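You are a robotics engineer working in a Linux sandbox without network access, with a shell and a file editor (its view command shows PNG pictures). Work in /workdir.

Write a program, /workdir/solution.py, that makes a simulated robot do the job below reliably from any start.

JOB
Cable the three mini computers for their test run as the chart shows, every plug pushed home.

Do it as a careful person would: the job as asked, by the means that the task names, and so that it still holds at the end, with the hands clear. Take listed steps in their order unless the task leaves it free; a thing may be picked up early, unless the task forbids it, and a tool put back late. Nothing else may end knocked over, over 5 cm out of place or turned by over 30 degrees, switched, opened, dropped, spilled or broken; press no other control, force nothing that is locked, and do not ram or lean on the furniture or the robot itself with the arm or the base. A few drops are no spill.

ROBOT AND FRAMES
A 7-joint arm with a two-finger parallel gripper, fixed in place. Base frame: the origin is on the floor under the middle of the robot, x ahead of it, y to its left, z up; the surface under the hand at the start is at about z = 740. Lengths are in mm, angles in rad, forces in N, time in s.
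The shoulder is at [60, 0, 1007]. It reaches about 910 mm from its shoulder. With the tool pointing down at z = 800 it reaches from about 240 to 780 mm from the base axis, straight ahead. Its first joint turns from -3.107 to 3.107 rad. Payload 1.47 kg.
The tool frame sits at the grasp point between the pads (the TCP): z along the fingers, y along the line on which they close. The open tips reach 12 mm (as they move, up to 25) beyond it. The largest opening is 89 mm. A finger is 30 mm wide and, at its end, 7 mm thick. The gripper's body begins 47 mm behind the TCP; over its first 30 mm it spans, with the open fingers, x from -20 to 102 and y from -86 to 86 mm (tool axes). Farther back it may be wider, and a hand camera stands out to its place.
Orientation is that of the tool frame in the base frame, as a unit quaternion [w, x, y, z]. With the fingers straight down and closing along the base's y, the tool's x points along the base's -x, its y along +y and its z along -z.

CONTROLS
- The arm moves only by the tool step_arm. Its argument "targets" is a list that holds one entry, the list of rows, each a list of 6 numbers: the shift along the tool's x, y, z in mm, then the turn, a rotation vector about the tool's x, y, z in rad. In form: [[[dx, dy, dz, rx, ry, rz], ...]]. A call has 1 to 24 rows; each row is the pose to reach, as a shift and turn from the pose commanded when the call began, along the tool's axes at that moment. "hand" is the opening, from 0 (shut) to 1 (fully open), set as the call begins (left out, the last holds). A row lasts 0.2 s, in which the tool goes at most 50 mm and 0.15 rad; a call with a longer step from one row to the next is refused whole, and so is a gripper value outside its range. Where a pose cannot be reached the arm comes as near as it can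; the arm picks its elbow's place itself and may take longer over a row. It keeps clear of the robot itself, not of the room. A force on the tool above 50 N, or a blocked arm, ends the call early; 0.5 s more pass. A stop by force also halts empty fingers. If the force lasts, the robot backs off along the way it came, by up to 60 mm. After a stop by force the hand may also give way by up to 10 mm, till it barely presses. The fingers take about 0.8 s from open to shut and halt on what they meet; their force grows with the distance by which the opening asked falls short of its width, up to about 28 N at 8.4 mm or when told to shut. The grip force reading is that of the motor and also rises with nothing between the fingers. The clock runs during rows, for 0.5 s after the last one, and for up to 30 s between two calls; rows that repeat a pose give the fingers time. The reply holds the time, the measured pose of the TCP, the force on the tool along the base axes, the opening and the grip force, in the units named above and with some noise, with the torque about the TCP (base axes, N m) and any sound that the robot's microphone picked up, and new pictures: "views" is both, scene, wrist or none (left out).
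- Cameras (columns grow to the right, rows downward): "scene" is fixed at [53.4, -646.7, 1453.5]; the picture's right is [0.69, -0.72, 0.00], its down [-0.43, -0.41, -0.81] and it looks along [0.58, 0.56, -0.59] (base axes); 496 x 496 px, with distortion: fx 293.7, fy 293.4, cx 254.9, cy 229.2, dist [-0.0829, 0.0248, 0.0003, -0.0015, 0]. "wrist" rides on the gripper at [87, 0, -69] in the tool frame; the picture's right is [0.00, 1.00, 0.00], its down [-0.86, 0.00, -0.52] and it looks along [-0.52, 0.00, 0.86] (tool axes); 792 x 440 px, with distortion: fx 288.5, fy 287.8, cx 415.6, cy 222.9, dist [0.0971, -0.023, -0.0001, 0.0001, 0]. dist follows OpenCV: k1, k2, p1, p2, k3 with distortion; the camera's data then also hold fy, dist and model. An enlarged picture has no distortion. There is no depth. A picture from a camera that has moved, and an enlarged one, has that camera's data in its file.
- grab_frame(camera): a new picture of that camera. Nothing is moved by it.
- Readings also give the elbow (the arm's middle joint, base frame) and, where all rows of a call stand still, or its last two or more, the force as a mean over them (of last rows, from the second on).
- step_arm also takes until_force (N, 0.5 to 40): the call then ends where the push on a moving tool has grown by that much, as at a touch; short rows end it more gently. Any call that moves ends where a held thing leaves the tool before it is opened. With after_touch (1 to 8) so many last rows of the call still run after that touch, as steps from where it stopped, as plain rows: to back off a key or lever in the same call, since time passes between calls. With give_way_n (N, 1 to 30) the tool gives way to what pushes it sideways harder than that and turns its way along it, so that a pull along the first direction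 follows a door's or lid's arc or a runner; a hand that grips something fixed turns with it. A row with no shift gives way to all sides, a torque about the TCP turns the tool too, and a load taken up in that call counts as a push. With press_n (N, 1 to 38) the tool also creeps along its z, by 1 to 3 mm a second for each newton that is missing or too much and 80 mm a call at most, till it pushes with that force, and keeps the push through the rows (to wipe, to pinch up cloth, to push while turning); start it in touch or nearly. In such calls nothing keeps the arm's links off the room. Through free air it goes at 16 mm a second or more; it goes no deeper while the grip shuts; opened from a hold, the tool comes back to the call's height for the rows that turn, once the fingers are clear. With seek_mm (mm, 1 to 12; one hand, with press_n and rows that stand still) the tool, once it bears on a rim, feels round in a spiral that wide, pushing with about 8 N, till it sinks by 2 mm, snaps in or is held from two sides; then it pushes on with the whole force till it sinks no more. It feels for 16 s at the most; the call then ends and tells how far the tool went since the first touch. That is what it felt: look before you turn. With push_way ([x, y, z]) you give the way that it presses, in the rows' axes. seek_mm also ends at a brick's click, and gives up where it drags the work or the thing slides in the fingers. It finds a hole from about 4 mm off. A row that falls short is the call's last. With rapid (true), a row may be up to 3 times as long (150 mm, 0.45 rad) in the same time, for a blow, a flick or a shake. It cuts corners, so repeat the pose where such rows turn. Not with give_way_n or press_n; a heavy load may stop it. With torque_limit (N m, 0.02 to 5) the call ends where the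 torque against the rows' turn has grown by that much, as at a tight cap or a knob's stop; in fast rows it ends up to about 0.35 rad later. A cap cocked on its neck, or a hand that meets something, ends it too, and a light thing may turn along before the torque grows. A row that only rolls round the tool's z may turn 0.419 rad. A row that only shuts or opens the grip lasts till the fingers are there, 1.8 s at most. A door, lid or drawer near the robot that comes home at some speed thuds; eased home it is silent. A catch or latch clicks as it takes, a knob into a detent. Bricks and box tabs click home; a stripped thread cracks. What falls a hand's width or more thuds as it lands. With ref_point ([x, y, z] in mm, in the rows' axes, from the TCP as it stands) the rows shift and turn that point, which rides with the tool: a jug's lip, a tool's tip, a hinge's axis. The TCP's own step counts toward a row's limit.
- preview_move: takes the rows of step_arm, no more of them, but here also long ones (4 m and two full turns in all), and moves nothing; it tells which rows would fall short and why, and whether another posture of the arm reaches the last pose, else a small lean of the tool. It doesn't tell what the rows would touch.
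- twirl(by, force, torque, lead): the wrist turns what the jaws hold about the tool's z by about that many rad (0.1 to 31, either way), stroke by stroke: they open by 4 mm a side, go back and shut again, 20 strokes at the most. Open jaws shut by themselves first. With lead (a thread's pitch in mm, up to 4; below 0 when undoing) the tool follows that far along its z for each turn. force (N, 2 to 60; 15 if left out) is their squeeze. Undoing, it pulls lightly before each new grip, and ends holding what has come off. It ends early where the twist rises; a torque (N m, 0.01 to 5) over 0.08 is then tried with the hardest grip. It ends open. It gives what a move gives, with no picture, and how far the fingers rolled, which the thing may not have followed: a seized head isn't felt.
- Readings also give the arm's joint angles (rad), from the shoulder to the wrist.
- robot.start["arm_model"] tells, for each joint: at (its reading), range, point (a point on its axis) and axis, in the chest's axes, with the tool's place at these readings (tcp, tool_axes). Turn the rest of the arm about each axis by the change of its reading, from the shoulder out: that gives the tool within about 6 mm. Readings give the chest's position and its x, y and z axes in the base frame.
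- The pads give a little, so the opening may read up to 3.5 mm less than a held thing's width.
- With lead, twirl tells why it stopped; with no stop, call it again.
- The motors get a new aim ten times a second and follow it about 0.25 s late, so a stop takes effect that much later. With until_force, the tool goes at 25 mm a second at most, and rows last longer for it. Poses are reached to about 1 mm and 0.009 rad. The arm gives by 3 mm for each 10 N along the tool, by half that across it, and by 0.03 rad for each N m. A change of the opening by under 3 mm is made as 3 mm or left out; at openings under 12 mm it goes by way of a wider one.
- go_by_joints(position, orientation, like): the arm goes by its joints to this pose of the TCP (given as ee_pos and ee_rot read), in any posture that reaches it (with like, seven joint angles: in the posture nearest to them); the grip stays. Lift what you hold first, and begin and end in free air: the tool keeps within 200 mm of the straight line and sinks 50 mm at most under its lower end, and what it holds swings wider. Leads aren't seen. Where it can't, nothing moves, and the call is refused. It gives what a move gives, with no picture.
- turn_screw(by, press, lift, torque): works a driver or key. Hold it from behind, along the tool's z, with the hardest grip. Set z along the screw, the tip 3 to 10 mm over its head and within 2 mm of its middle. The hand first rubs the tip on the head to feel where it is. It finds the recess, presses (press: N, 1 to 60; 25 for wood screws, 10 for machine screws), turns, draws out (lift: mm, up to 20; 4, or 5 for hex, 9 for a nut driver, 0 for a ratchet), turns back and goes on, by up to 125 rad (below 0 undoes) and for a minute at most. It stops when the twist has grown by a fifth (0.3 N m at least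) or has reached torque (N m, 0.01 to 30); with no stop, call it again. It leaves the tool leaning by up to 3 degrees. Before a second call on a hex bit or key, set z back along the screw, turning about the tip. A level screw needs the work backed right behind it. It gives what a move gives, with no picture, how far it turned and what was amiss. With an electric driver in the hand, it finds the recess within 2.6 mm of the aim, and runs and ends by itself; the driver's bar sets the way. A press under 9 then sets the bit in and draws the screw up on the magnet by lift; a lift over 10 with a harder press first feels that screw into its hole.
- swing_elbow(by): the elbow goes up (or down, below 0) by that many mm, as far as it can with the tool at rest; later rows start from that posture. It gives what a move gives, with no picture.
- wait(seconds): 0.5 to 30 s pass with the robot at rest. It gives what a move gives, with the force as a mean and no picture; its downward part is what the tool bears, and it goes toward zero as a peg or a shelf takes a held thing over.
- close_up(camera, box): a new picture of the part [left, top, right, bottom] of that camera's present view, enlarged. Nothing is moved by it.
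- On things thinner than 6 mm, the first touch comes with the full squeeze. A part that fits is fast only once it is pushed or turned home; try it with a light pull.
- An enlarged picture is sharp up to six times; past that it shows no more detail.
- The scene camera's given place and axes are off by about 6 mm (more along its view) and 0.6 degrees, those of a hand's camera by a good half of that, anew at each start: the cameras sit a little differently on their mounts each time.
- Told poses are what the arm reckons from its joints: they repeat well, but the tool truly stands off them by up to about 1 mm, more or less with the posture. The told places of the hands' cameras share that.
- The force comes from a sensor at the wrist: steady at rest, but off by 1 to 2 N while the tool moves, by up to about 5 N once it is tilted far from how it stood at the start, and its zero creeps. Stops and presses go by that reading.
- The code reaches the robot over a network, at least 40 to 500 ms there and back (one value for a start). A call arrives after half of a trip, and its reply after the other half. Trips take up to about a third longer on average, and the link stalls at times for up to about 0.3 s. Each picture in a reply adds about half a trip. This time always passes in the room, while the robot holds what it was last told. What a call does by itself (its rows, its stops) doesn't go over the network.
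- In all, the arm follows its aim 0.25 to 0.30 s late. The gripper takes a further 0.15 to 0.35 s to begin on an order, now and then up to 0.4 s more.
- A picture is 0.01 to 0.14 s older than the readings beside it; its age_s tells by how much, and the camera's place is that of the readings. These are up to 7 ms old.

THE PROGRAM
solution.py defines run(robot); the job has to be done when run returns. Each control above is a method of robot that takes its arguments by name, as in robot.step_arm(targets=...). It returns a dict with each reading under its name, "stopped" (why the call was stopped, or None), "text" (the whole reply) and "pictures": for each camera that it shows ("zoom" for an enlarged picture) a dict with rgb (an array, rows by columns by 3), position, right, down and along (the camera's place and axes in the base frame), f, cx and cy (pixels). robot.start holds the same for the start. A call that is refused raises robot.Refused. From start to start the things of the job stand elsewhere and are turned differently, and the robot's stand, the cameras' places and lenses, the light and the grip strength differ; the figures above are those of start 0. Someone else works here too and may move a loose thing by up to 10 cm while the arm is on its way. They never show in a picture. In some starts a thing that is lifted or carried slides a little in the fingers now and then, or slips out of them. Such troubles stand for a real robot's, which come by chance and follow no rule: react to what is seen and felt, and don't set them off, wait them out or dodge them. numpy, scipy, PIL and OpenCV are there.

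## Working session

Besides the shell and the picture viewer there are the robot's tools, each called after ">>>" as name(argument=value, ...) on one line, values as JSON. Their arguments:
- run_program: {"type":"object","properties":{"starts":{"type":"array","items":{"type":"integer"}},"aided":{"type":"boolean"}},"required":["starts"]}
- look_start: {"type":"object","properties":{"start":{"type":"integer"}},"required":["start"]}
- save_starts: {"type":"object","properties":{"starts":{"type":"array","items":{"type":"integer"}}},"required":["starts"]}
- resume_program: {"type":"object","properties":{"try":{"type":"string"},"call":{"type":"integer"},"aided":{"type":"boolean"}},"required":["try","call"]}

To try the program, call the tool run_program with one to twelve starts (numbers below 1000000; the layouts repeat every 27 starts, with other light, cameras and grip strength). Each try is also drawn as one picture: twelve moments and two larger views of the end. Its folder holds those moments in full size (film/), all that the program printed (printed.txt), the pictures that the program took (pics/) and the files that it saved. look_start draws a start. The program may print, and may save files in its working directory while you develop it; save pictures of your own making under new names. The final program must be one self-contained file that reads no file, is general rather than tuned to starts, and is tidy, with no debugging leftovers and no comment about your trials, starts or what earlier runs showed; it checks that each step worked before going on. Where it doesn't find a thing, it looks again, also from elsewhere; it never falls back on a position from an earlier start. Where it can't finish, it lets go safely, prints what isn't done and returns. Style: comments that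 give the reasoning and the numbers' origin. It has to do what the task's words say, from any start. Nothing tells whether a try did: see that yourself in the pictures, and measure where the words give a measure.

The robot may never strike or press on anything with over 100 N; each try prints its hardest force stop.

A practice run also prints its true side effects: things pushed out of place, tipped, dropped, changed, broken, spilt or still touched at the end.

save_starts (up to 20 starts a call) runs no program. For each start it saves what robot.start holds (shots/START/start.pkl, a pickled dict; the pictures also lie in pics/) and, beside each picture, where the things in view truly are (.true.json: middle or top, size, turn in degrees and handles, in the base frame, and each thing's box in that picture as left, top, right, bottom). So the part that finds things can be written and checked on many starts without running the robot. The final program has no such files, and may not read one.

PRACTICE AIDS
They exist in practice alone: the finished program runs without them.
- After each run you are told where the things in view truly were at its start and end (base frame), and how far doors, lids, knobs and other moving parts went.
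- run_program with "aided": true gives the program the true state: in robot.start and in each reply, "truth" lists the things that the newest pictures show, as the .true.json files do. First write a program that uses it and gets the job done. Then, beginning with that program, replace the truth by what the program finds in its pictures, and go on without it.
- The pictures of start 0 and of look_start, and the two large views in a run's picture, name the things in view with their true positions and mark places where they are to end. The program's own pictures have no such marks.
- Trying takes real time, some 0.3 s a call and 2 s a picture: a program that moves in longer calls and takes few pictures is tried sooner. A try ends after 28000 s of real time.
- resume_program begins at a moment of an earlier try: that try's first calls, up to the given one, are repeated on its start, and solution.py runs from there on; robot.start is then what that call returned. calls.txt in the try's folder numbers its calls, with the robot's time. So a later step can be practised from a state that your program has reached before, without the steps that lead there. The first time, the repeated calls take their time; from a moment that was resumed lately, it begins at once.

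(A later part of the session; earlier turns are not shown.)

```bash
cd /workdir/my; cp /workdir/solution.py final_v17.py; cp -r src src_v17; sed -n 1,470p /workdir/solution.py
```

```text
"""Cable three mini computers as their test chart shows.

All lengths are in mm and all places in the robot's base frame.  The sockets
face the robot along -x; "left" is +y.
"""
import contextlib
import itertools
import re
from collections import defaultdict, namedtuple

import cv2
import numpy as np
from scipy import ndimage
from scipy.optimize import least_squares
from scipy.spatial import cKDTree
from scipy.spatial.transform import Rotation

# ---------------------------------------------------------------- the equipment

# Catalogue sizes: body width and height, nose length, half size of the socket's mouth.
Kind = namedtuple("Kind", "width height nose mouth")
NET = Kind(15.0, 13.0, 12.0, (6.5, 4.6))
VIDEO = Kind(21.0, 12.0, 8.0, (7.7, 2.9))
POWER = Kind(12.0, 12.0, 8.0, (3.4, 3.4))
BODY = 28.0          # length of every plug's body
BOOT = 12.0          # the tapered sleeve behind the body
CORD_RADIUS = 2.25

# Pixel classes.  A lead is known by its colour.
UNKNOWN, BENCH, YELLOW, RED, GREEN, BLUE, BLACK = range(7)
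COLOURS = (YELLOW, RED, GREEN, BLUE, BLACK)
KIND = {YELLOW: VIDEO, RED: NET, GREEN: NET, BLUE: NET, BLACK: POWER}
CORD_LENGTH = {YELLOW: 430.0, RED: 390.0, GREEN: 390.0, BLUE: 390.0, BLACK: 390.0}   # boot to boot

# The boxes on the rail: their middles, measured along the rail from the green
# computer, and their sockets from left to right.
COMPUTER = (("NET", NET), ("VIDEO", VIDEO), ("12V", POWER))
BOXES = {
    "MONITOR": (367.3, (("VIDEO", VIDEO),)),
    "NETWORK": (254.3, (("1", NET), ("2", NET), ("3", NET))),
    "RED": (127.1, COMPUTER),
    "GREEN": (0.0, COMPUTER),
    "BLUE": (-127.1, COMPUTER),
    "HUB": (-258.1, (("A", POWER), ("B", POWER), ("C", POWER))),
}
PITCH = 36.0         # from socket to socket within a box
SOCKET_HEIGHT = 47.0  # above the bench
BOX_BOTTOM, BOX_TOP = -22.0, 27.0   # from the sockets' height

Socket = namedtuple("Socket", "box along kind")
SOCKETS = {f"{box} {label}": Socket(box, middle + PITCH * ((len(row) - 1) / 2 - i), kind)
           for box, (middle, row) in BOXES.items() for i, (label, kind) in enumerate(row)}

# The chart on the wall, each line with its left socket first.
Link = namedtuple("Link", "colour left right")
CHART = (
    Link(YELLOW, "MONITOR VIDEO", "GREEN VIDEO"),
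    Link(RED, "NETWORK 1", "RED NET"),
    Link(GREEN, "NETWORK 2", "GREEN NET"),
    Link(BLUE, "NETWORK 3", "BLUE NET"),
    Link(BLACK, "RED 12V", "HUB A"),
    Link(BLACK, "GREEN 12V", "HUB B"),
    Link(BLACK, "BLUE 12V", "HUB C"),
)
LINK_OF = {name: link for link in CHART for name in link[1:]}


# ---------------------------------------------------------------- geometry

def unit(v):
    return v / (np.linalg.norm(v, axis=-1, keepdims=True) + 1e-12)


def wrap(angle):
    return (angle + np.pi) % (2 * np.pi) - np.pi


def heading(yaw):
    return np.stack([np.cos(yaw), np.sin(yaw), np.zeros_like(yaw)], -1)


def frame(yaw, pitch=0.0, roll=0.0):
    """Axes (columns) of a thing that points along yaw with its nose up by pitch."""
    return Rotation.from_euler("ZYX", [yaw, -pitch, roll]).as_matrix()


def tool_frame(yaw=0.0, tilt=0.0, roll=0.0, flipped=False):
    """Fingers down and tilted forward, with the camera behind them or, flipped, ahead of them."""
    return frame(yaw, tilt, roll) @ np.diag([1.0, -1.0, -1.0] if flipped else [-1.0, 1.0, -1.0])


def turn(rotation_vector):
    return Rotation.from_rotvec(rotation_vector).as_matrix()


def told_pose(reply):
    w, x, y, z = reply["ee_rot"]
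    return np.array(reply["ee_pos"], float), Rotation.from_quat([x, y, z, w]).as_matrix()


def lattice(*axes):
    return np.stack(np.meshgrid(*axes, indexing="ij"), -1)


class ArmModel:
    """The arm's geometry, and the small errors of its joints' zeros and of its camera's mount."""

    def __init__(self, start):
        model = start["arm_model"]
        chest, origin = np.array(start["chest axes"]).T, np.array(start["chest position"])
        self.zero = np.array(model["at"])
        self.limits = np.array(model["range"]).T
        self.points = np.array(model["point"]) @ chest.T + origin
        self.axes = unit(np.array(model["axis"]) @ chest.T)
        self.tcp, self.tool = chest @ model["tcp"] + origin, chest @ np.array(model["tool_axes"]).T
        self.errors = np.zeros(13)   # seven joints; the camera's shift and turn in the tool's axes

    def forward(self, joints):
        """The tool's place and axes, and its shift and turn per radian of each joint."""
        axes, shift, points, spins = np.eye(3), np.zeros(3), [], []
        for point, axis, step in zip(self.points, self.axes, turn(self.axes * (joints - self.zero)[:, None])):
            points.append(axes @ point + shift)
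            spins.append(axes @ axis)
            shift, axes = shift + axes @ (point - step @ point), axes @ step
        tcp = axes @ self.tcp + shift
        return tcp, axes @ self.tool, np.c_[np.cross(spins, tcp - np.array(points)), spins].T

    def inverse(self, tcp, tool, joints):
        """Joint angles near the given ones that reach the pose, or None."""
        low, high = self.limits[0] + 0.08, self.limits[1] - 0.08
        scale = np.array([1, 1, 1, 200, 200, 200])     # a radian counts as 200 mm
        joints = np.array(joints, float)
        for _ in range(60):
            place, axes, jacobian = self.forward(joints)
            miss = np.r_[tcp - place, Rotation.from_matrix(tool @ axes.T).as_rotvec()] * scale
            if np.linalg.norm(miss) < 0.3:
                return joints
            jacobian = jacobian * scale[:, None]
            for _ in range(3):
                step = jacobian.T @ np.linalg.solve(jacobian @ jacobian.T + 25 * np.eye(6), miss)
                stuck = ((joints <= low) & (step < 0)) | ((joints >= high) & (step > 0))
                if not stuck.any():
                    break
                jacobian[:, stuck] = 0
            joints = np.clip(joints + step * min(1, 0.3 / (abs(step).max() + 1e-9)), low, high)
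        return None

    def true_pose(self, told, jacobian):
        error = jacobian @ self.errors[:7]
        return told[0] + error[:3], turn(error[3:]) @ told[1]


# ---------------------------------------------------------------- pictures

# What the wide-open fingers hide, as (y, z) in the tool's plane x = 0, with a margin.
FINGER_OUTLINE = ((51, 34), (68, 34), (70, -12), (110, -50), (0, -50), (0, -26), (35, -26), (35, 3))


class View:
    """One picture of the wrist camera, freed of distortion."""

    def __init__(self, reply, model, camera="wrist"):
        picture = reply["pictures"][camera]
        self.told = tcp, tool = told_pose(reply)
        self.jacobian = model.forward(np.array(reply["joint angles"]))[2]
        self.seat = (np.array(picture["position"], float) - tcp) @ tool
        self.aim = Rotation.from_matrix([picture[k] for k in ("right", "down", "along")]).as_matrix() @ tool
        # The told centre counts from a pixel's corner, OpenCV from its middle.
        self.K = np.array([[picture["f"], 0, picture["cx"] - 0.5],
                           [0, picture.get("fy", picture["f"]), picture["cy"] - 0.5], [0, 0, 1]])
        rgb = np.ascontiguousarray(picture["rgb"])
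        self.size = rgb.shape[1::-1]
        u, v = cv2.initUndistortRectifyMap(self.K, np.array(picture.get("dist", [0.0] * 5), float),
                                           None, self.K, self.size, cv2.CV_32FC1)
        self.rgb = cv2.remap(rgb, u, v, cv2.INTER_CUBIC, borderMode=cv2.BORDER_REPLICATE)
        self.inside = (u > 1) & (u < self.size[0] - 2) & (v > 1) & (v < self.size[1] - 2)
        self.labels = None
        self.correct(model)

    def correct(self, model):
        self.tcp, self.tool = model.true_pose(self.told, self.jacobian)
        self.position = self.tcp + self.tool @ (self.seat + model.errors[7:10])
        self.matrix = self.K @ self.aim @ (self.tool @ turn(model.errors[10:])).T

    def project(self, points):
        h = (points - self.position) @ self.matrix.T
        return h[..., :2] / np.maximum(h[..., 2:], 1e-3)

    def rays(self, pixels):
        pixels = np.asarray(pixels, float)
        return np.concatenate([pixels, np.ones_like(pixels[..., :1])], -1) @ np.linalg.inv(self.matrix).T

    def at_height(self, pixels, z):
        rays = self.rays(pixels)
        return self.position + rays * (z - self.position[2]) / np.minimum(rays[..., 2:], -1e-3)

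    def sample(self, image, points, interpolation=cv2.INTER_LINEAR):
        """The image's values at a two-dimensional array of points in space."""
        return cv2.remap(image, self.project(points).astype(np.float32), None, interpolation)

    def unhidden(self):
        """Pixels that show the room and not the open fingers."""
        mask = self.inside.astype(np.uint8)
        for side in (1, -1):
            outline = np.array([(0, side * y, z) for y, z in FINGER_OUTLINE]) @ self.tool.T + self.tcp
            cv2.fillPoly(mask, [self.project(outline).round().astype(np.int32)], 0)
        return mask > 0

    def label(self, rail):
        """Class the pixels that look at the bench in front of the rail."""
        pixels = lattice(np.arange(self.size[1]), np.arange(self.size[0]))[..., ::-1]
        ground = self.at_height(pixels, rail.bench)
        # Farther than 450 mm a cord is under three pixels wide.
        usable = self.unhidden() & (np.linalg.norm(ground - self.position, axis=-1) < 450)
        usable &= ground[..., 0] < rail.face(0) + 70
        for share in (0, 0.1, 0.2, 0.3):
            usable &= ~rail.covers(ground + share * (self.position - ground), 3)
        self.labels = np.zeros(usable.shape, np.uint8)
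        on_bench = usable & (ground[..., 0] > rail.face(0) - rail.DEPTH)
        if on_bench.sum() < 1000:
            return self
        self.labels[:] = classify(self.rgb, on_bench) * usable
        return self


def square(size):
    return np.ones((size, size), np.uint8)


def grown(mask, pixels):
    return cv2.dilate(mask.astype(np.uint8), square(2 * pixels + 1)) > 0


def classify(rgb, on_bench):
    """Class each pixel as bench or as a lead's colour, judging by the bench around it."""
    image = cv2.GaussianBlur(rgb.astype(np.float32), (0, 0), 0.5) + 1
    image /= bench_tint(image[on_bench][::3])
    light = cv2.morphologyEx(cv2.GaussianBlur(image.min(-1), (0, 0), 2), cv2.MORPH_CLOSE, square(61))
    image /= cv2.GaussianBlur(light, (0, 0), 6)[..., None]
    r, g, b = cv2.split(image)
    weakest = image.min(-1)      # low on every lead, whatever its colour
    hue, saturation, value = cv2.split(cv2.cvtColor(image, cv2.COLOR_RGB2HSV))
    peak = cv2.dilate(saturation * (saturation * value > 0.15), square(5))
    coloured = (peak > 0.36) & (saturation > np.maximum(0.6 * peak, 0.27))
    by_hue = np.array([RED, YELLOW, GREEN, BLUE, RED], np.uint8)[np.digitize(hue, (25, 85, 180, 290))]
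    # A contact shadow can be as dark as a black lead, but it keeps the bench's tint, against
    # which black plastic is a fifth bluer.  A far cord is paler, but a thin sharp line.
    shade = g - 2.2 * np.clip(cv2.GaussianBlur(b / r, (0, 0), 0.8) - 1, 0, 0.2)
    thin = cv2.morphologyEx(weakest, cv2.MORPH_BLACKHAT, square(7)) > 0.3
    black = ((shade < 0.29) | thin) & (g < 0.7) & ~grown(coloured, 2)
    black = ndimage.binary_opening(black, square(2))
    labels = np.where(coloured, by_hue, np.where(black, BLACK, BENCH)).astype(np.uint8)
    # Blur mixes light, not pixel values: a lead's edge is where half the bench's light is reached.
    linear = np.minimum(weakest, 1.1) ** 2.2
    bright, dark = cv2.dilate(linear, square(5)), cv2.erode(linear, square(5))
    fringe = (linear < (bright + dark) / 2) & (bright > dark + 0.35)
    for _ in range(2):
        wider = cv2.dilate(labels, cv2.getStructuringElement(cv2.MORPH_CROSS, (3, 3)))
        labels = np.where((labels == BENCH) & fringe, wider, labels)
    return labels


def bench_tint(pixels):
    """The bench's colour, from pixels that mostly show it."""
    usual = np.median(pixels, 0)
    if usual.max() < 248:
        return usual / usual[1]
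    # Overexposed: only the soft shadows keep the tint.  They are the most yellow of the pale pixels.
    pale = pixels[(pixels.max(1) < 250) & (pixels.min(1) > 0.72 * pixels.max(1)) & (pixels[:, 1] > 170)]
    if len(pale) < 10:
        return np.ones(3, np.float32)
    yellowness = pale[:, 0] / pale[:, 2]
    shadows = pale[yellowness >= np.percentile(yellowness, 60)]
    return np.median(shadows / shadows[:, 1:2], 0)


# ---------------------------------------------------------------- the rail

FACE_STEP = 0.5      # mm per pixel in straightened pictures of the boxes' faces


def face_grid(half_y, half_z):
    z, y = np.meshgrid(np.arange(-half_z, half_z + 0.01, FACE_STEP),
                       np.arange(-half_y, half_y + 0.01, FACE_STEP), indexing="ij")
    return y, z


def mouth_distance(kind, y, z):
    """Signed distance from the rim of a socket."""
    if kind is POWER:
        return np.hypot(y, z) - kind.mouth[0]
    return np.maximum(abs(y) - kind.mouth[0], abs(z) - kind.mouth[1])


def match_face(view, centre, distance, span, rim_only):
    """Find sockets (given as distances from their rims) near centre: (likeness, place)."""
    half_z, half_y = (np.array(distance.shape) - 1) * FACE_STEP / 2
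    ends = centre + np.outer((-1, 1), (0, half_y - 4, 0))
    rays = ends - view.position
    # Range squared over depth is the blur across the face: beyond 650 over two mm per pixel.
    if (np.sum(rays ** 2, 1) > 650 * rays[:, 0]).any():
        return 0.0, centre
    if not view.sample(view.inside.astype(np.uint8), ends[None]).all():
        return 0.0, centre
    y, z = face_grid(half_y + span, half_z + span)
    image = view.sample(view.rgb, centre + np.stack([0 * y, y, z], -1)).max(-1).astype(np.float32)
    if rim_only:     # on the dark boxes only the bright rim stands out
        model = np.exp(-(distance / 0.8) ** 2 / 2).astype(np.float32)
        image = cv2.GaussianBlur(image, (0, 0), 0.7)
        model, image = (a - cv2.GaussianBlur(a, (0, 0), 3) for a in (model, image))
    else:
        model = cv2.GaussianBlur(np.clip(distance / FACE_STEP + 0.5, 0, 1).astype(np.float32), (0, 0), 1.5)
    score = cv2.matchTemplate(image, model, cv2.TM_CCOEFF_NORMED)
    j, i = np.unravel_index(score.argmax(), score.shape)
    if not (0 < j < score.shape[0] - 1 and 0 < i < score.shape[1] - 1):
        return 0.0, centre
    shift = [k + 0.5 * (a - c) / (a - 2 * b + c - 1e-9)
             for k, (a, b, c) in ((i, score[j, i - 1:i + 2]), (j, score[j - 1:j + 2, i]))]
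    return score[j, i], centre + np.r_[0, np.array(shift) * FACE_STEP - span]


class Rail:
    """Where the row of boxes stands, and the bench under it."""
    ENDS = -353.0, 445.0     # of the rail, from the green computer
    DEPTH = 405.0    # from the sockets to the bench's front edge

    def __init__(self, x, y, bench):
        # Middle of the green computer's sockets, the rail's slopes in x and z, each box's own shift.
        self.state = np.r_[x, y, bench + SOCKET_HEIGHT, np.zeros(2 + len(BOXES))]
        self.bench = bench

    @classmethod
    def find(cls, view, bench):
        """A first guess from the lower edge of the green computer, the largest green patch."""
        hue, saturation, _ = cv2.split(cv2.cvtColor(view.rgb, cv2.COLOR_RGB2HSV))
        green = ((hue > 45) & (hue < 85) & (saturation > 90) & view.unhidden()).astype(np.uint8)
        count, patches, stats, _ = cv2.connectedComponentsWithStats(
            cv2.morphologyEx(green, cv2.MORPH_OPEN, np.ones((7, 7), np.uint8)))
        for k in 1 + np.argsort(-stats[1:count, cv2.CC_STAT_AREA])[:3]:
            points = view.at_height(np.argwhere(patches == k)[:, ::-1], bench + SOCKET_HEIGHT + BOX_BOTTOM)
            x = np.percentile(points[:, 0], 1)
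            edge = points[points[:, 0] < x + 15, 1]
            # The box is 116 wide and within reach; the green labels on the wall chart seem to lie far beyond.
            if 85 < np.ptp(edge) < 150 and 480 < x < 740:
                return cls(x, (edge.min() + edge.max()) / 2, bench)
        return None

    def place(self, box, along):
        x, y, z, slope_x, slope_z = self.state[:5]
        shift = self.state[5 + list(BOXES).index(box)]
        return np.array([x + slope_x * along, y + along + shift, z + slope_z * along])

    def socket(self, name):
        return self.place(*SOCKETS[name][:2])

    def face(self, y):
        return self.state[0] + self.state[3] * (y - self.state[1])

    def covers(self, points, margin):
        """Are these points in the rail or its boxes, or nearer to them than margin?"""
        along = points[..., 1] - self.state[1]
        return ((points[..., 0] > self.face(points[..., 1]) - margin) & (points[..., 2] < self.state[2] + BOX_TOP + margin)
                & (along > self.ENDS[0] - margin) & (along < self.ENDS[1] + margin))

    def shell(self):
        """Points on the front, top and right end of the rail; its foot runs on past the hub."""
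        along, heights = np.arange(*self.ENDS, 4), (2, 8, 14, 25, 38, 50, 62, 74)
        hub_end = BOXES["HUB"][0] - 60
        points = np.concatenate([part.reshape(-1, 3) for part in (
            lattice((0,), along, heights), lattice((12, 24, 36, 48, 60), along[::2], (74,)),
            lattice(np.arange(4, 60, 4), (self.ENDS[0], hub_end), heights))])
        points = points[(points[:, 1] >= hub_end) | (points[:, 2] <= 25)] + (0, self.state[1], self.bench)
        points[:, 0] += self.face(points[:, 1])
        return points

    def sight_socket(self, view, name, span):
        """Where this view shows the socket on the face, or None."""
        box, _, kind = SOCKETS[name]
        dark = box in ("MONITOR", "NETWORK")
        likeness, place = match_face(view, self.socket(name), mouth_distance(kind, *face_grid(11, 8)), span, dark)
        return place if likeness > (0.45 if dark else 0.7) else None

    def sight_box(self, view, box, span):
        middle, row = BOXES[box]
        y, z = face_grid(50, 9)
        distance = np.min([mouth_distance(kind, y - PITCH * (1 - i), z) for i, (_, kind) in enumerate(row)], 0)
        likeness, place = match_face(view, self.place(box, middle), distance, span, False)
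        return place if likeness > 0.55 else None

    def adjust(self, sightings, model):
        """Fit the rail and the arm's errors together to the sightings; the median miss in px."""
        # Joints err by a few mrad, the mount by some 4 mm and 0.4 degrees; the boxes are clamped, and level.
        spread = np.r_[[0.003] * 7, [4] * 3, [0.008] * 3, 30, 30, 10, 0.02, 0.0002, [0.3] * len(BOXES)]
        expected = np.r_[np.zeros(13), self.state[:3], np.zeros(len(self.state) - 3)]

        def misses(x):
            model.errors, self.state = x[:13].copy(), x[13:].copy()
            out = []
            for view, seen in sightings.items():
                view.correct(model)
                out += [view.project(self.place(box, along)) - pixel for box, along, pixel in seen]
            return np.ravel(out)

        best = least_squares(lambda x: np.r_[misses(x) / 0.4, (x - expected) / spread],
                             np.r_[model.errors, self.state], loss="soft_l1", x_scale=spread).x
        return np.median(abs(misses(best)))

    def calibrate(self, views, model):
        """First by whole boxes, then by single sockets.  True if the views came to agree."""
        for span in (16, 4, 2.5):
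            sightings = {}
            for view in views:
                view.correct(model)
                if span > 10:
                    seen = [(box, BOXES[box][0], self.sight_box(view, box, span))
                            for box in ("RED", "GREEN", "BLUE", "HUB")]
                else:
                    seen = [(s.box, s.along, self.sight_socket(view, name, span)) for name, s in SOCKETS.items()]
                sightings[view] = [(box, along, view.project(p)) for box, along, p in seen if p is not None]
            if sum(len(seen) > 0 for seen in sightings.values()) < 4:
                return False
            miss = self.adjust(sightings, model)
        self.bench = self.state[2] - SOCKET_HEIGHT
        return miss < 0.5


# ---------------------------------------------------------------- plugs and cords

EDGE_RADIUS = 1.5    # the rounding of a plug body's edges


class Plug:
    """A plug's pose: the middle of its body, and axes with x toward the nose and z up.

    Its top and bottom are alike.  Standing on its side, it has its width and height exchanged.
    """

    def __init__(self, colour, centre, axes, on_side=False):
        self.colour, self.kind, self.on_side = colour, KIND[colour], on_side
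        self.centre, self.axes = np.array(centre, float), axes
        self.half = np.r_[BODY, (self.kind.width, self.kind.height)[::-1 if on_side else 1]] / 2
        self.score = 0.0
        self.dip = 0.0          # how much lower than it seems it may lie
        self.socket = None      # its name, once the plug sits in one

    @property
    def yaw(self):
        return np.arctan2(self.axes[1, 0], self.axes[0, 0])

    @property
    def pitch(self):
        return np.arcsin(self.axes[2, 0])

    @property
    def roll(self):
        return np.arctan2(self.axes[2, 1], self.axes[2, 2])

    @property
    def tail(self):
        """Where the cord leaves the boot."""
        return self.centre - self.axes[:, 0] * (BODY / 2 + BOOT)

    def outline(self, eye):
        """Points on the plug's outline as seen from eye, and their outward normals."""
        eye = (eye - self.centre) @ self.axes
        core = self.half - EDGE_RADIUS
        points, normals = [], []
        for along, a, b in ((0, 1, 2), (1, 2, 0), (2, 0, 1)):
            for sign_a, sign_b in itertools.product((1, -1), repeat=2):
                facing_a, facing_b = sign_a * eye[a] - core[a], sign_b * eye[b] - core[b]
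```

```bash
cd /workdir/my; sed -n 470,950p /workdir/solution.py
```

```text
                facing_a, facing_b = sign_a * eye[a] - core[a], sign_b * eye[b] - core[b]
                if facing_a * facing_b >= 0:     # on the outline just one of an edge's faces is seen
                    continue
                corner, normal = np.zeros(3), np.zeros(3)
                corner[[a, b]] = sign_a * core[a], sign_b * core[b]
                normal[[a, b]] = unit(np.array([sign_a * abs(facing_b), sign_b * abs(facing_a)]))
                for s in np.linspace(-0.85, 0.85, int(core[along] / 1.3)) * core[along]:
                    points.append(corner + s * np.eye(3)[along] + EDGE_RADIUS * normal)
                    normals.append(normal)
        # The boot tapers from a radius of 4.25 to 2.75.
        boot = np.array([(-BODY / 2 - s, 0, 0) for s in np.linspace(0.2, 1, 5) * BOOT])
        radius = np.linspace(3.95, 2.75, 5)[:, None]
        side = unit(np.cross((1, 0, 0), eye))
        points, normals = np.array(points), np.array(normals)
        # Leave out what the boot covers of the body's outline, and the body of the boot's.
        by_boot = (points[:, 0] < -core[0] + 0.1) & (abs(points @ side) < 5.5) & (normals[:, 0] < -0.3)
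        points, normals = points[~by_boot], normals[~by_boot]
        for sign in (1, -1):
            flank = boot + sign * radius * side
            reach = (-BODY / 2 - flank[:, :1]) / (eye - flank)[:, :1]
            behind_body = (abs(flank + reach * (eye - flank))[:, 1:] < self.half[1:] + 1).all(1)
            points = np.r_[points, flank[~behind_body]]
            normals = np.r_[normals, np.tile(sign * side, ((~behind_body).sum(), 1))]
        return points @ self.axes.T + self.centre, normals @ self.axes.T

    def edges(self, views, span):
        """Along each outline normal: what the pixels are, in steps of 0.4 mm."""
        steps = np.arange(-span, span + 0.01, 0.4)
        found = []
        for view in views:
            points, normals = self.outline(view.position)
            labels = view.sample(view.labels, points[:, None] + steps[:, None] * normals[:, None], cv2.INTER_NEAREST)
            found.append((points, normals, labels))
        return (*(np.concatenate(part) for part in zip(*found)), steps)

    def align(self, views, bench, flat):
        """Move the plug till its outline lies on the pictures' edges from its colour to the bench."""
        for span in (6.0, 6.0, 4.8, 4.0, 3.2, 2.8, 2.8):
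            points, normals, labels, steps = self.edges(views, span)
            own, bare = labels == self.colour, labels == BENCH
            edge = own[:, :-3] & own[:, 1:-2] & bare[:, 2:-1] & bare[:, 3:]
            offsets = np.where(edge, steps[1:-2] + 0.2, np.inf)
            offset = offsets[np.arange(len(points)), abs(offsets).argmin(1)]
            seen = np.isfinite(offset)
            if seen.sum() < 15:
                return self
            offset = offset[seen]
            rows = np.c_[normals, np.cross(points - self.centre, normals)][seen]
            weight = 1 / np.sqrt(1 + (offset / (0.15 * span)) ** 2)
            # Either it must lie flat on the bench, or it merely tends to be level and above it.
            lowest = self.centre[2] - abs(self.axes[2]) @ (self.half - EDGE_RADIUS) - EDGE_RADIUS - bench
            level = heading(self.yaw)
            firmness = np.array((1000, 1000, 100) if flat else (8, 8, 3 * (lowest < 0)))
            prior = np.array([np.r_[0, 0, 0, level], np.r_[0, 0, 0, np.cross(level, (0, 0, 1))], np.eye(6)[2]])
            wanted = -firmness * (wrap(4 * self.roll) / 4, self.pitch, lowest)
            damping = np.diag([0.5] * 3 + [5.0] * 3)
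            step = np.linalg.lstsq(np.r_[rows * weight[:, None], prior * firmness[:, None], damping],
                                   np.r_[offset * weight, wanted, np.zeros(6)], rcond=None)[0]
            self.centre = self.centre + step[:3]
            self.axes = turn(step[3:]) @ self.axes
        self.score = self.likeness(views)
        return self

    def fit(self, views, bench):
        """Find its pose nearby.  Shadows can mimic ten degrees of pitch, so lying flat has the benefit of the doubt."""
        views = sorted((v for v in views if v.sample(v.labels, self.centre[None, None], cv2.INTER_NEAREST)),
                       key=lambda v: np.linalg.norm(v.position - self.centre))[:6]
        if len(views) > 1:
            self.align(views, bench, False)
            flat = Plug(self.colour, np.r_[self.centre[:2], bench + self.half[2]], frame(self.yaw), self.on_side)
            if flat.align(views, bench, True).score > max(self.score - 0.12, 0):
                self.centre, self.axes, self.score = flat.centre, flat.axes, max(flat.score, self.score)
        return self

    def likeness(self, views):
        """1 where the outline has the plug's colour inside it and the bench outside, all round."""
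        _, _, labels, _ = self.edges(views, 1.6)
        inner, outer = labels[:, 0], labels[:, -1]
        agree = np.sum((inner == self.colour) & (outer == BENCH))
        touching = np.sum((inner == self.colour) & (outer > BENCH) & (outer != self.colour))
        hidden = np.sum((inner > BENCH) & (inner != self.colour))
        known = np.sum((inner != UNKNOWN) & (outer != UNKNOWN))
        return (agree + 0.8 * touching + 0.4 * hidden - 1.5 * np.sum(inner == BENCH)) / (known + 5)


def crossings(one, other):
    """How often two paths cross, seen from above."""
    def straddles(a, b):
        sides = np.cross(np.diff(a, axis=0)[:, None], b - a[:-1, None])[..., 2] > 0
        return sides[:, 1:] != sides[:, :-1]

    one, other = (ndimage.uniform_filter1d(path, 3, axis=0, mode="nearest") for path in (one, other))
    return np.sum(straddles(one, other) & straddles(other, one).T)


class Scene:
    """The space over the bench, carved by several views into cells of each lead's colour."""
    CELL = np.array([1.5, 1.5, 3.0])
    LEVELS = 21      # up to just above the sockets

    def __init__(self, views, rail, near, far):
        self.views, self.rail = views, rail
        self.origin = np.array([*near, rail.bench + CORD_RADIUS])
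        nx, ny = np.ceil((np.array(far) - near) / self.CELL[:2]).astype(int)
        warps = [[view.matrix @ np.c_[(0, self.CELL[1], 0), (self.CELL[0], 0, 0),
                                      self.origin + (0, 0, level * self.CELL[2]) - view.position]
                  for level in range(self.LEVELS)] for view in views]

        def spread(image, levels):
            """Each cell gets the value of the pixel that looks through it."""
            flags = cv2.INTER_NEAREST | cv2.WARP_INVERSE_MAP
            return np.array([cv2.warpPerspective(image, warp, (ny, nx), flags=flags) for warp in levels])

        votes = np.zeros((BLACK + 1, self.LEVELS, nx, ny), np.uint8)
        for view, levels in zip(views, warps):
            cells = spread(view.labels, levels)
            for label in range(BENCH, BLACK + 1):
                votes[label] += cells == label
        most, bare, seen = votes[YELLOW:].max(0), votes[BENCH], votes.sum(0, dtype=np.uint8)
        support = most * ((most >= 2) & (most >= 5 * bare) & (2 * most >= seen))
        # Two views can meet in a ghost.  A cell is kept if, for some view, nothing
        # along its line of sight is borne out by more views.
        solid = np.zeros(support.shape, bool)
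        for view, levels in zip(views, warps):
            best = np.max([cv2.warpPerspective(plane, warp, view.size, flags=cv2.INTER_NEAREST)
                           for plane, warp in zip(support, levels)], 0)
            best = spread(cv2.dilate(best, square(3)) * (view.labels > BENCH), levels)
            solid |= (best > 0) & (support >= np.minimum(best, 4))
        cells = np.where(solid, YELLOW + votes[YELLOW:].argmax(0), np.where(seen > 1, BENCH, UNKNOWN))
        self.cells = np.ascontiguousarray(cells.astype(np.uint8).transpose(1, 2, 0))
        self.well_seen = seen[2] >= 2
        parts, _ = ndimage.label(self.cells > BENCH, np.ones((3, 3, 3)))
        real = (np.bincount(parts.ravel()) >= 40)[parts] & (parts > 0)      # 40 cells are 10 mm of cord
        self.obstacles = self.origin + np.argwhere(real) * self.CELL, self.cells[real]
        self.tolls = {}

    def at(self, points, cells=None):
        cells = self.cells if cells is None else cells
        index = np.rint((points - self.origin) / self.CELL).astype(int)
        index[..., 2] = np.maximum(index[..., 2], 0)
        inside = ((index >= 0) & (index < cells.shape)).all(-1)
        index[~inside] = 0
        return cells[index[..., 0], index[..., 1], index[..., 2]] * inside

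    def forget(self, path):
        """Keep later traces off the cord along this path."""
        points = self.obstacles[0]
        near = points[cKDTree(path).query(points)[0] < 6]
        self.cells[tuple(np.rint((near - self.origin) / self.CELL).astype(int).T)] = UNKNOWN
        self.tolls.clear()

    def guess_plugs(self, colour, spot, on_side, roll):
        """Try a plug's shape all ways round near this spot, and fit the best two to the pictures."""
        half = Plug(colour, spot, None, on_side).half[1]
        body = lattice(np.linspace(-12, 12, 7), np.array([-1, 0, 1]) * (half - 1.5), (-3, 3)).reshape(-1, 3)
        boot = lattice(np.linspace(-16, -28, 7), (-1, 1), (0,)).reshape(-1, 3)
        around = np.r_[lattice(np.linspace(-12, 12, 5), np.array([-1, 1]) * (half + 3), (0,)).reshape(-1, 3),
                       lattice((-20, -24), (-6.5, 6.5), (0,)).reshape(-1, 3),
                       lattice((19, 23), (-4.5, 4.5), (0,)).reshape(-1, 3)]
        weights = np.r_[[1 / len(body)] * len(body), [0.4 / len(boot)] * len(boot), [-0.5 / len(around)] * len(around)]
        frames = np.array([frame(yaw) for yaw in np.arange(0, 2 * np.pi, np.pi / 12)])
        shifts = lattice(np.arange(-9, 9.1, 3), (-2, 0, 2), (-3, 0, 3)).reshape(-1, 3)
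        turned = np.einsum("fij,spj->fspi", frames, shifts[:, None] + np.r_[body, boot, around])
        fits = (self.at(spot + turned) == colour) @ weights
        ways = fits.max(1)
        peaks = np.argsort(-ways * (ways >= ndimage.maximum_filter1d(ways, 5, mode="wrap")))[:2]
        guesses = [Plug(colour, spot + frames[f] @ shifts[fits[f].argmax()], frames[f] @ frame(0, 0, roll), on_side)
                   for f in peaks if ways[f] > 0.6]
        return [plug.fit(self.views, self.rail.bench) for plug in guesses]

    def find_plugs(self, colour):
        """Plugs are where the colour is too thick for a cord."""
        thick = ndimage.uniform_filter((self.cells == colour).astype(np.float32), (7, 7, 3))
        plugs = []
        for _ in range(12):
            cell = np.array(np.unravel_index(thick.argmax(), thick.shape))
            if thick.max() < 0.6:
                break
            i, j, k = np.maximum(cell - (7, 7, 5), 0)
            thick[i:cell[0] + 8, j:cell[1] + 8, k:cell[2] + 6] = 0
            spot = self.origin + cell * self.CELL
            # Only the flat video plug looks different when it stands on its side or leans on a cord.
            for pose in ((False, 0), (True, 0), (False, 0.65), (False, -0.65))[:4 if KIND[colour] is VIDEO else 1]:
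                if not any(p.score > 0.7 and np.linalg.norm(spot - p.centre) < 16 for p in plugs):
                    plugs += self.guess_plugs(colour, spot, *pose)
        kept = []
        for plug in sorted(plugs, key=lambda p: -p.score):
            if plug.score > 0.3 and all(np.linalg.norm(plug.centre - p.centre) > 13 for p in kept):
                kept.append(plug)
        return kept

    def trace(self, start, ends):
        """Follow the cord from the plug start.  For each of ends: (cost, path) of the best way to it.

        A beam search over place and heading.  Leaving the colour and bending cost; the cord's known
        length tells its own far end from a neighbour's where cords cross or run side by side.
        An end of None stands for wherever the cord is last seen.
        """
        if start.colour not in self.tolls:
            own = ndimage.uniform_filter((self.cells == start.colour).astype(np.float32), (3, 3, 1))
            covered = ndimage.maximum_filter((self.cells != BENCH) & (self.cells != start.colour), (3, 3, 3))
            self.tolls[start.colour] = (1 - np.minimum(1.5 * own, 1)) * np.where(covered, 0.25, 1).astype(np.float32) - 0.25
        tolls, length, stride = self.tolls[start.colour], CORD_LENGTH[start.colour], 5.0
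        bend, climb = lattice(np.linspace(-0.48, 0.48, 9), (-3.0, 0.0, 3.0)).reshape(-1, 2).T
        place, yaw, cost = start.tail[None], np.array([start.yaw + np.pi]), np.zeros(1)
        history, best = [], [(np.inf, None)] * len(ends)
        for step in range(1, int((length + 30) / stride)):
            parent = np.repeat(np.arange(len(yaw)), len(bend))
            yaw = (yaw[:, None] + bend).ravel()
            rise = np.tile(climb, len(place))
            place = place[parent] + heading(yaw) * np.sqrt(stride ** 2 - 0.5 * rise ** 2)[:, None]
            place[:, 2] = np.maximum(place[:, 2] + rise, self.origin[2])
            cost = (cost[:, None] + 2 * bend ** 2 + 0.03 * abs(climb)).ravel() + self.at(place, tolls) + 0.25
            order = np.argsort(cost)[:4000]
            state = np.rint(np.c_[place[order] / (3, 3, 4), yaw[order] / 0.24]).astype(np.int64)
            keep = order[np.sort(np.unique(state @ (10 ** 9, 10 ** 6, 10 ** 3, 1), return_index=True)[1])[:500]]
            place, yaw, cost = place[keep], yaw[keep], cost[keep]
            history.append((place, parent[keep]))
            for k, end in enumerate(ends):
                total = cost - 0.2 * step      # a little less than a step over unseen ground costs
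                if end is not None:
                    offset = (end.tail - place) @ end.axes
                    total = (cost + np.sum((offset / (5, 3, 5)) ** 2, 1) + (wrap(yaw - end.yaw) / 0.4) ** 2
                             + ((step * stride + offset[:, 0] - length) / 7) ** 2)
                if total.min() < best[k][0]:
                    path, i = [], total.argmin()
                    for places, parents in history[::-1]:
                        path.append(places[i])
                        i = parents[i]
                    best[k] = total.min(), np.array([start.tail] + path[::-1])
        return best


# ---------------------------------------------------------------- the arm

FULLY_OPEN = 89.0
CAMERA_SEAT = np.array([87.0, 0.0, -69.0])
TOUCH = 5.0              # N; well above the sensor's noise, and about the least that pulls a plug out
LOOPS = 945.0            # the TCP's height at which the fingers pass over a twisted cord that stands on end
JOINT_GIVE = 1.13e-6     # rad per N mm by which each joint yields to a load
WRIST_GIVE = np.array([0.18, 0.18, 0.36])    # and the mm per N that come on top, in the tool's axes


class Arm:
    """Moves in true coordinates: the told pose, corrected by the arm's model."""

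    def __init__(self, robot):
        self.robot, self.model = robot, ArmModel(robot.start)
        self.flipped = False
        self.heard = set()      # a plug snaps as it goes home, and pops as it comes out
        self.wary = False       # a cord has caught a finger
        self.note(robot.start)
        self.free = self.force  # what the sensor last read in free air

    def note(self, reply):
        self.reply, self.joints = reply, np.array(reply["joint angles"])
        self.tcp, self.tool = self.model.true_pose(told_pose(reply), self.model.forward(self.joints)[2])
        self.opening, self.force = reply["opening"], np.array(reply["force"], float)
        self.miss = np.zeros(6)
        for line in reply.get("text", "").splitlines():
            if line.startswith("heard"):
                self.heard.update(re.findall("snap|pop", line))
        self.side = 1 if self.joints[6] > 0 else -1

    def posture(self, tcp, tool, side):
        """Joint angles for the pose, or None if it is not in easy reach.

        With the camera toward the robot the last joint is near one of its two ends: side 1 or -1.
        Side 0 is the middle of its range, where the hand is flipped.
        """
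        bearing, yaw = np.arctan2(tcp[1], tcp[0]), np.arctan2(-tool[0, 1], tool[1, 1])
        # The hand turns from straight ahead by half a turn at most, the shorter way.
        last = bearing - yaw + side * np.pi if side else bearing - wrap(yaw + np.pi)
        # Swinging the elbow out takes the wrist about 0.3 rad past its end, less with the arm stretched.
        if abs(last) > (np.pi + np.interp(np.hypot(*tcp[:2]), (600, 740), (0.35, 0.12)) if side else 2.8):
            return None
        seed = bearing + 0.6 * side, 0.6, -0.7 * side, 1.9, 0.5 * side, 0.9, np.clip(last, -2.6, 2.6)
        joints = self.model.inverse(tcp, tool, seed)
        return joints if joints is not None and joints[3] > 0.8 else None

    def take_side(self, side, anew=False):
        """Have the wrist at this side and the shoulder unwound; turn high over the bench, far from the monitor."""
        wound = abs(wrap(self.joints[0] - np.arctan2(self.tcp[1], self.tcp[0]))) > 1.3
        if side == self.side and not (wound or anew or self.flipped):
            return
        tool = tool_frame(flipped=not side)
        x, y, z, w = Rotation.from_matrix(tool).as_quat()
        for reach, height, width in ((380, 1000, 150), (430, 1060, 0)):
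            tcp = np.array([reach, -80.0 * side, height])
            self.travel(np.r_[reach, self.tcp[1].clip(-width, width), height])
            with contextlib.suppress(self.robot.Refused):
                self.note(self.robot.go_by_joints(position=tcp.tolist(), orientation=[w, x, y, z],
                                                  like=self.posture(tcp, tool, side).tolist()))
                self.flipped = not side
                return

    def way_to(self, tcp, tool):
        """The shift and turn to that pose, in the tool's axes."""
        return np.r_[(tcp - self.tcp) @ self.tool, Rotation.from_matrix(self.tool.T @ tool).as_rotvec()]

    def is_at(self, tcp, tool, tolerance):
        """Within tolerance mm, a turn counted at the end of a 60 mm lever."""
        way = self.way_to(tcp, tool)
        return max(np.linalg.norm(way[:3]), 60 * np.linalg.norm(way[3:])) < tolerance

    def move(self, tcp, tool=None, stride=45.0, guard=None, opening=None, look=False, over=0):
        """Go to the pose, straight or by way of the height over, stride mm a row, stopping at guard N.

        True if it got there.
        """
        tool = self.tool if tool is None else tool
        options = {} if guard is None else {"until_force": guard}
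        if opening is not None:
            options["hand"] = opening / FULLY_OPEN
        while True:
            # Rows count from the commanded pose, which is not told.  Of the last move's miss
            # about half is chance, and by that much the commanded pose differs from the read one.
            way, up = self.way_to(tcp, tool) - self.miss / 2, np.r_[self.tool[2], 0, 0, 0]
            corners = 0 * way, up * max(over - self.tcp[2], 0), way + up * max(over - tcp[2], 0), way
            rows = []
            for a, b in zip(corners, corners[1:]):
                count = np.linalg.norm((b - a).reshape(2, 3), axis=1) / (stride, 0.13)
                rows += np.linspace(a, b, int(np.ceil(count.max())) + 1)[1:].tolist()
            # A picture is older than the readings, so it waits three rows for the arm to be still.
            rows += [way.tolist()] * (3 if look else int(not rows))
            last = len(rows) <= 24
            views = {"views": "wrist"} if look and last else {}
            before = self.tcp, self.tool
            self.note(self.robot.step_arm(targets=[rows[:24]], **options, **views))
            if self.reply["stopped"]:
                return False
            if self.is_at(tcp, tool, 5) and last:
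                self.miss = self.way_to(tcp, tool)
                return True
            if last or self.is_at(*before, 4):
                return False

    def rise(self, height, front=np.inf):
        """Go up by feel, and no farther forward than front."""
        for _ in range(6):
            if self.tcp[2] > height - 1 or self.move(np.r_[self.tcp[0] - 6, self.tcp[1], height], guard=TOUCH):
                break
            # A taut cord clings to the pads, and drops once it is slack.  The guard counts that release, too.
            pull = self.force - self.free
            slack = self.tcp + 25 * unit(pull * (1, 1, 0))
            slack[0] = min(slack[0], max(front, self.tcp[0]))
            self.move(slack, guard=TOUCH + np.linalg.norm(pull), opening=min(self.opening + 6, FULLY_OPEN))
        else:
            self.wary = True

    def travel(self, tcp, tool=None, opening=FULLY_OPEN, look=False):
        """Hop over the cords with an empty hand.  Once one has caught a finger all the same, feel the way."""
        clinging = np.linalg.norm(self.force - self.free) > 2.5     # the reading itself varies by 1 to 2 N
        self.move(tcp, tool, guard=8 if self.wary or clinging else None, opening=opening, look=look, over=LOOPS)
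        if self.reply["stopped"]:
            self.wary = True
            self.rise(LOOPS)
        else:
            self.free = self.force

    def settle(self, tcp, tool, guard, tolerance):
        """A move ends up to a millimetre or two off; short ones take that out."""
        for _ in range(3):
            if self.is_at(tcp, tool, tolerance) or not self.move(tcp, tool, guard=guard):
                break
        return self.is_at(tcp, tool, 2.5)

    def stay(self, rows, **options):
        self.note(self.robot.step_arm(targets=[[[0.0] * 6] * rows], **options))

    def push(self, force, rest):
        """Shift the aim so that the hand bears with this force on what holds it; rest is the reading without one.

        The arm is stiffest along the line from its shoulder.  Just aiming deeper would
        push up to 30 degrees askew, and jam a plug.
        """
        lever = self.model.forward(self.joints)[2][:3]
        give = JOINT_GIVE * lever @ lever.T + self.tool * WRIST_GIVE @ self.tool.T
        shift = give @ (force - rest + self.force) @ self.tool
        count = 1 + int(np.linalg.norm(shift) / 2.5)
        shares = np.minimum(np.arange(1, count + 2) / count, 1)
        self.note(self.robot.step_arm(targets=[np.outer(shares, np.r_[shift, 0, 0, 0]).tolist()]))
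        return not self.reply["stopped"]

    def ease(self, rest):
        """Take the load off the hand."""
        for _ in range(3):
            if np.linalg.norm(self.force - rest) > 3:
                self.push(np.zeros(3), rest)

    def grip(self, opening):
        self.stay(1, hand=opening / FULLY_OPEN)

    def look(self, tcp, tool):
        """Go there with the fingers wide open, and take a picture."""
        self.travel(tcp, tool, look=True)
        if "wrist" not in self.reply["pictures"] or self.opening < FULLY_OPEN - 3:
            self.stay(3, hand=1.0, views="wrist")
        return View(self.reply, self.model)


# ---------------------------------------------------------------- choosing a grasp

TIP = 24.8           # how far the nearly shut fingertips reach beyond the TCP
FINGER = 15.0        # half a finger's width
HOVER = 80.0         # the fingertips clear the boxes (74 high) and the arched cords (50) from here
# The hand by height above its tips: its reach forward, backward (the camera) and beyond a pad.
HAND = np.array([(0, 15, 15, 8), (12, 15, 15, 8), (16, 15, 15, 13), (38, 15, 15, 14), (47, 15, 15, 21),
                 (56, 17, 17, 34), (66, 18, 18, 42), (70, 20, 102, 48), (100, 38, 102, 54)], float).T
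BACKS = (6.5, 10, 14, 18, 21)      # grasps from just behind a plug's middle to its rear end
GAPS = ((5, 5), (2, 6), (6, 2), (2.5, 2.5))
CORD_GAPS = ((10, 10), (10, 5), (5, 10)) + GAPS      # a cord may shift as the fingers come
ENTRIES = np.array([(0, 0, 0)] + [r * heading(a) for r in (12, 24, 36, 50) for a in np.arange(8) * np.pi / 4])


def depth_in_hand(points, opening):
    """How deep these points (tool axes) lie in the hand, with the space between its fingers."""
    height = TIP - points[..., 2]
    front, back, side = (np.interp(height, HAND[0], row) for row in HAND[1:])
    depth = np.minimum(np.minimum(front + points[..., 0], back - points[..., 0]), opening / 2 + side - abs(points[..., 1]))
    return np.where(height > 0, depth, -np.inf)


class Grasp:
    """A way to take a plug, or a stretch of cord, from above, in terms of that thing's pose."""

    def __init__(self, back, gaps, tilt, shallow=False, flipped=False):
        self.back = back          # of the fingers' middle, behind the thing's
        self.gaps = gaps          # left and right of it before the fingers shut
        self.tilt, self.flipped = tilt, flipped
        self.shallow = shallow    # the fingertips stay above a cord that lies beside it
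        self.entry = ENTRIES[0]   # where the fingers come down, to slide in from there
        self.cost = 0.12 * max(back - 6.5, 0) + 0.12 * (10 - sum(gaps)) + 0.05 * abs(gaps[0] - gaps[1])
        self.cost += 2 * tilt + shallow * (0.8 + 6 * tilt)

    def opening(self, thing):
        return 2 * thing.half[1] + sum(self.gaps)

    def pose(self, thing, bench):
        tool = tool_frame(thing.yaw, thing.pitch + self.tilt, flipped=self.flipped)
        point = thing.centre + frame(thing.yaw, thing.pitch) @ (-self.back, (self.gaps[0] - self.gaps[1]) / 2, 0)
        corner = max(bench + 0.8, point[2] - thing.dip - (0.8 if self.shallow else 7.5))
        tips = corner + FINGER * abs(tool[2, 0])
        return point + tool[:, 2] * ((tips - point[2]) / tool[2, 2] - TIP), tool


def plan_grasp(thing, scene, fixed, backs, gaps, tilts, flipped):
    """The cheapest grasp.  A cord under a finger costs about 5; fixed points must be left alone."""
    points, colours = scene.obstacles
    near = np.linalg.norm(points[:, :2] - thing.centre[:2], axis=1) < 110
    points, colours = points[near], colours[near]
    fixed = fixed[np.linalg.norm(fixed[:, :2] - thing.centre[:2], axis=1) < 170]
    # The thing's own cells bulge by some 3 mm to its sides, and by up to 20 toward the cameras.
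    x, y, z = ((points - thing.centre) @ frame(thing.yaw, thing.pitch)).T
    own = (abs(y) < thing.half[1] + 3.5) & (z < thing.half[2] + 20) & (x < thing.half[0] + 8) & (colours == thing.colour)
    points, arched = points[~own], z[~own] > thing.half[2] + 5
    low, high = points[~arched], points[arched][::2]
    low[:, 2] = np.maximum(low[:, 2] - 3.75, scene.rail.bench + 2 * CORD_RADIUS)   # cells stand too tall
    # On the way out the thing must not catch under a cord or a seated plug.
    tip = thing.half[0] + thing.kind.nose
    x, y, z = np.moveaxis((np.r_[high, fixed] - thing.centre - ENTRIES[:, None]) @ frame(thing.yaw), -1, 0)
    snags = np.sum((x > -thing.half[0]) & (x < tip + 2) & (abs(y) < thing.half[1] + 2) & (z > 0), 1) / 10
    snags += np.where(ENTRIES.any(1), 0.6 + np.linalg.norm(ENTRIES, axis=1) / 40, 0)
    if thing.dip:       # coming from the side, the fingers may push a cord away
        snags += np.minimum(abs(ENTRIES @ thing.axes[:, 1]) / 6, 2)
    grasps = [Grasp(*choice, flipped) for choice in itertools.product(backs, gaps, tilts, (False, True))]
    for grasp in grasps:
        tcp, tool = grasp.pose(thing, scene.rail.bench)
        grasp.cost += np.clip(depth_in_hand((low - tcp) @ tool, grasp.opening(thing)) / 2 + 0.25, 0, 1).sum() / 12
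        grasp.cost += 20 * (depth_in_hand((fixed - tcp) @ tool, grasp.opening(thing)) > -2.5).any()
    best = None
    for grasp in sorted(grasps, key=lambda g: g.cost):
        if best and grasp.cost >= best.cost:
            break
        tcp, tool = grasp.pose(thing, scene.rail.bench)
        starts, opening = tcp + ENTRIES[:, None], grasp.opening(thing)
        costs = snags + np.clip(depth_in_hand((high - starts) @ tool, opening) / 3 + 0.7, 0, 1).sum(1) / 10
        costs += 20 * (depth_in_hand((fixed - starts) @ tool, opening) > -2.5).any(1)
        grasp.entry, grasp.cost = ENTRIES[costs.argmin()], grasp.cost + costs.min()
        best = min(best or grasp, grasp, key=lambda g: g.cost)
    return best
```

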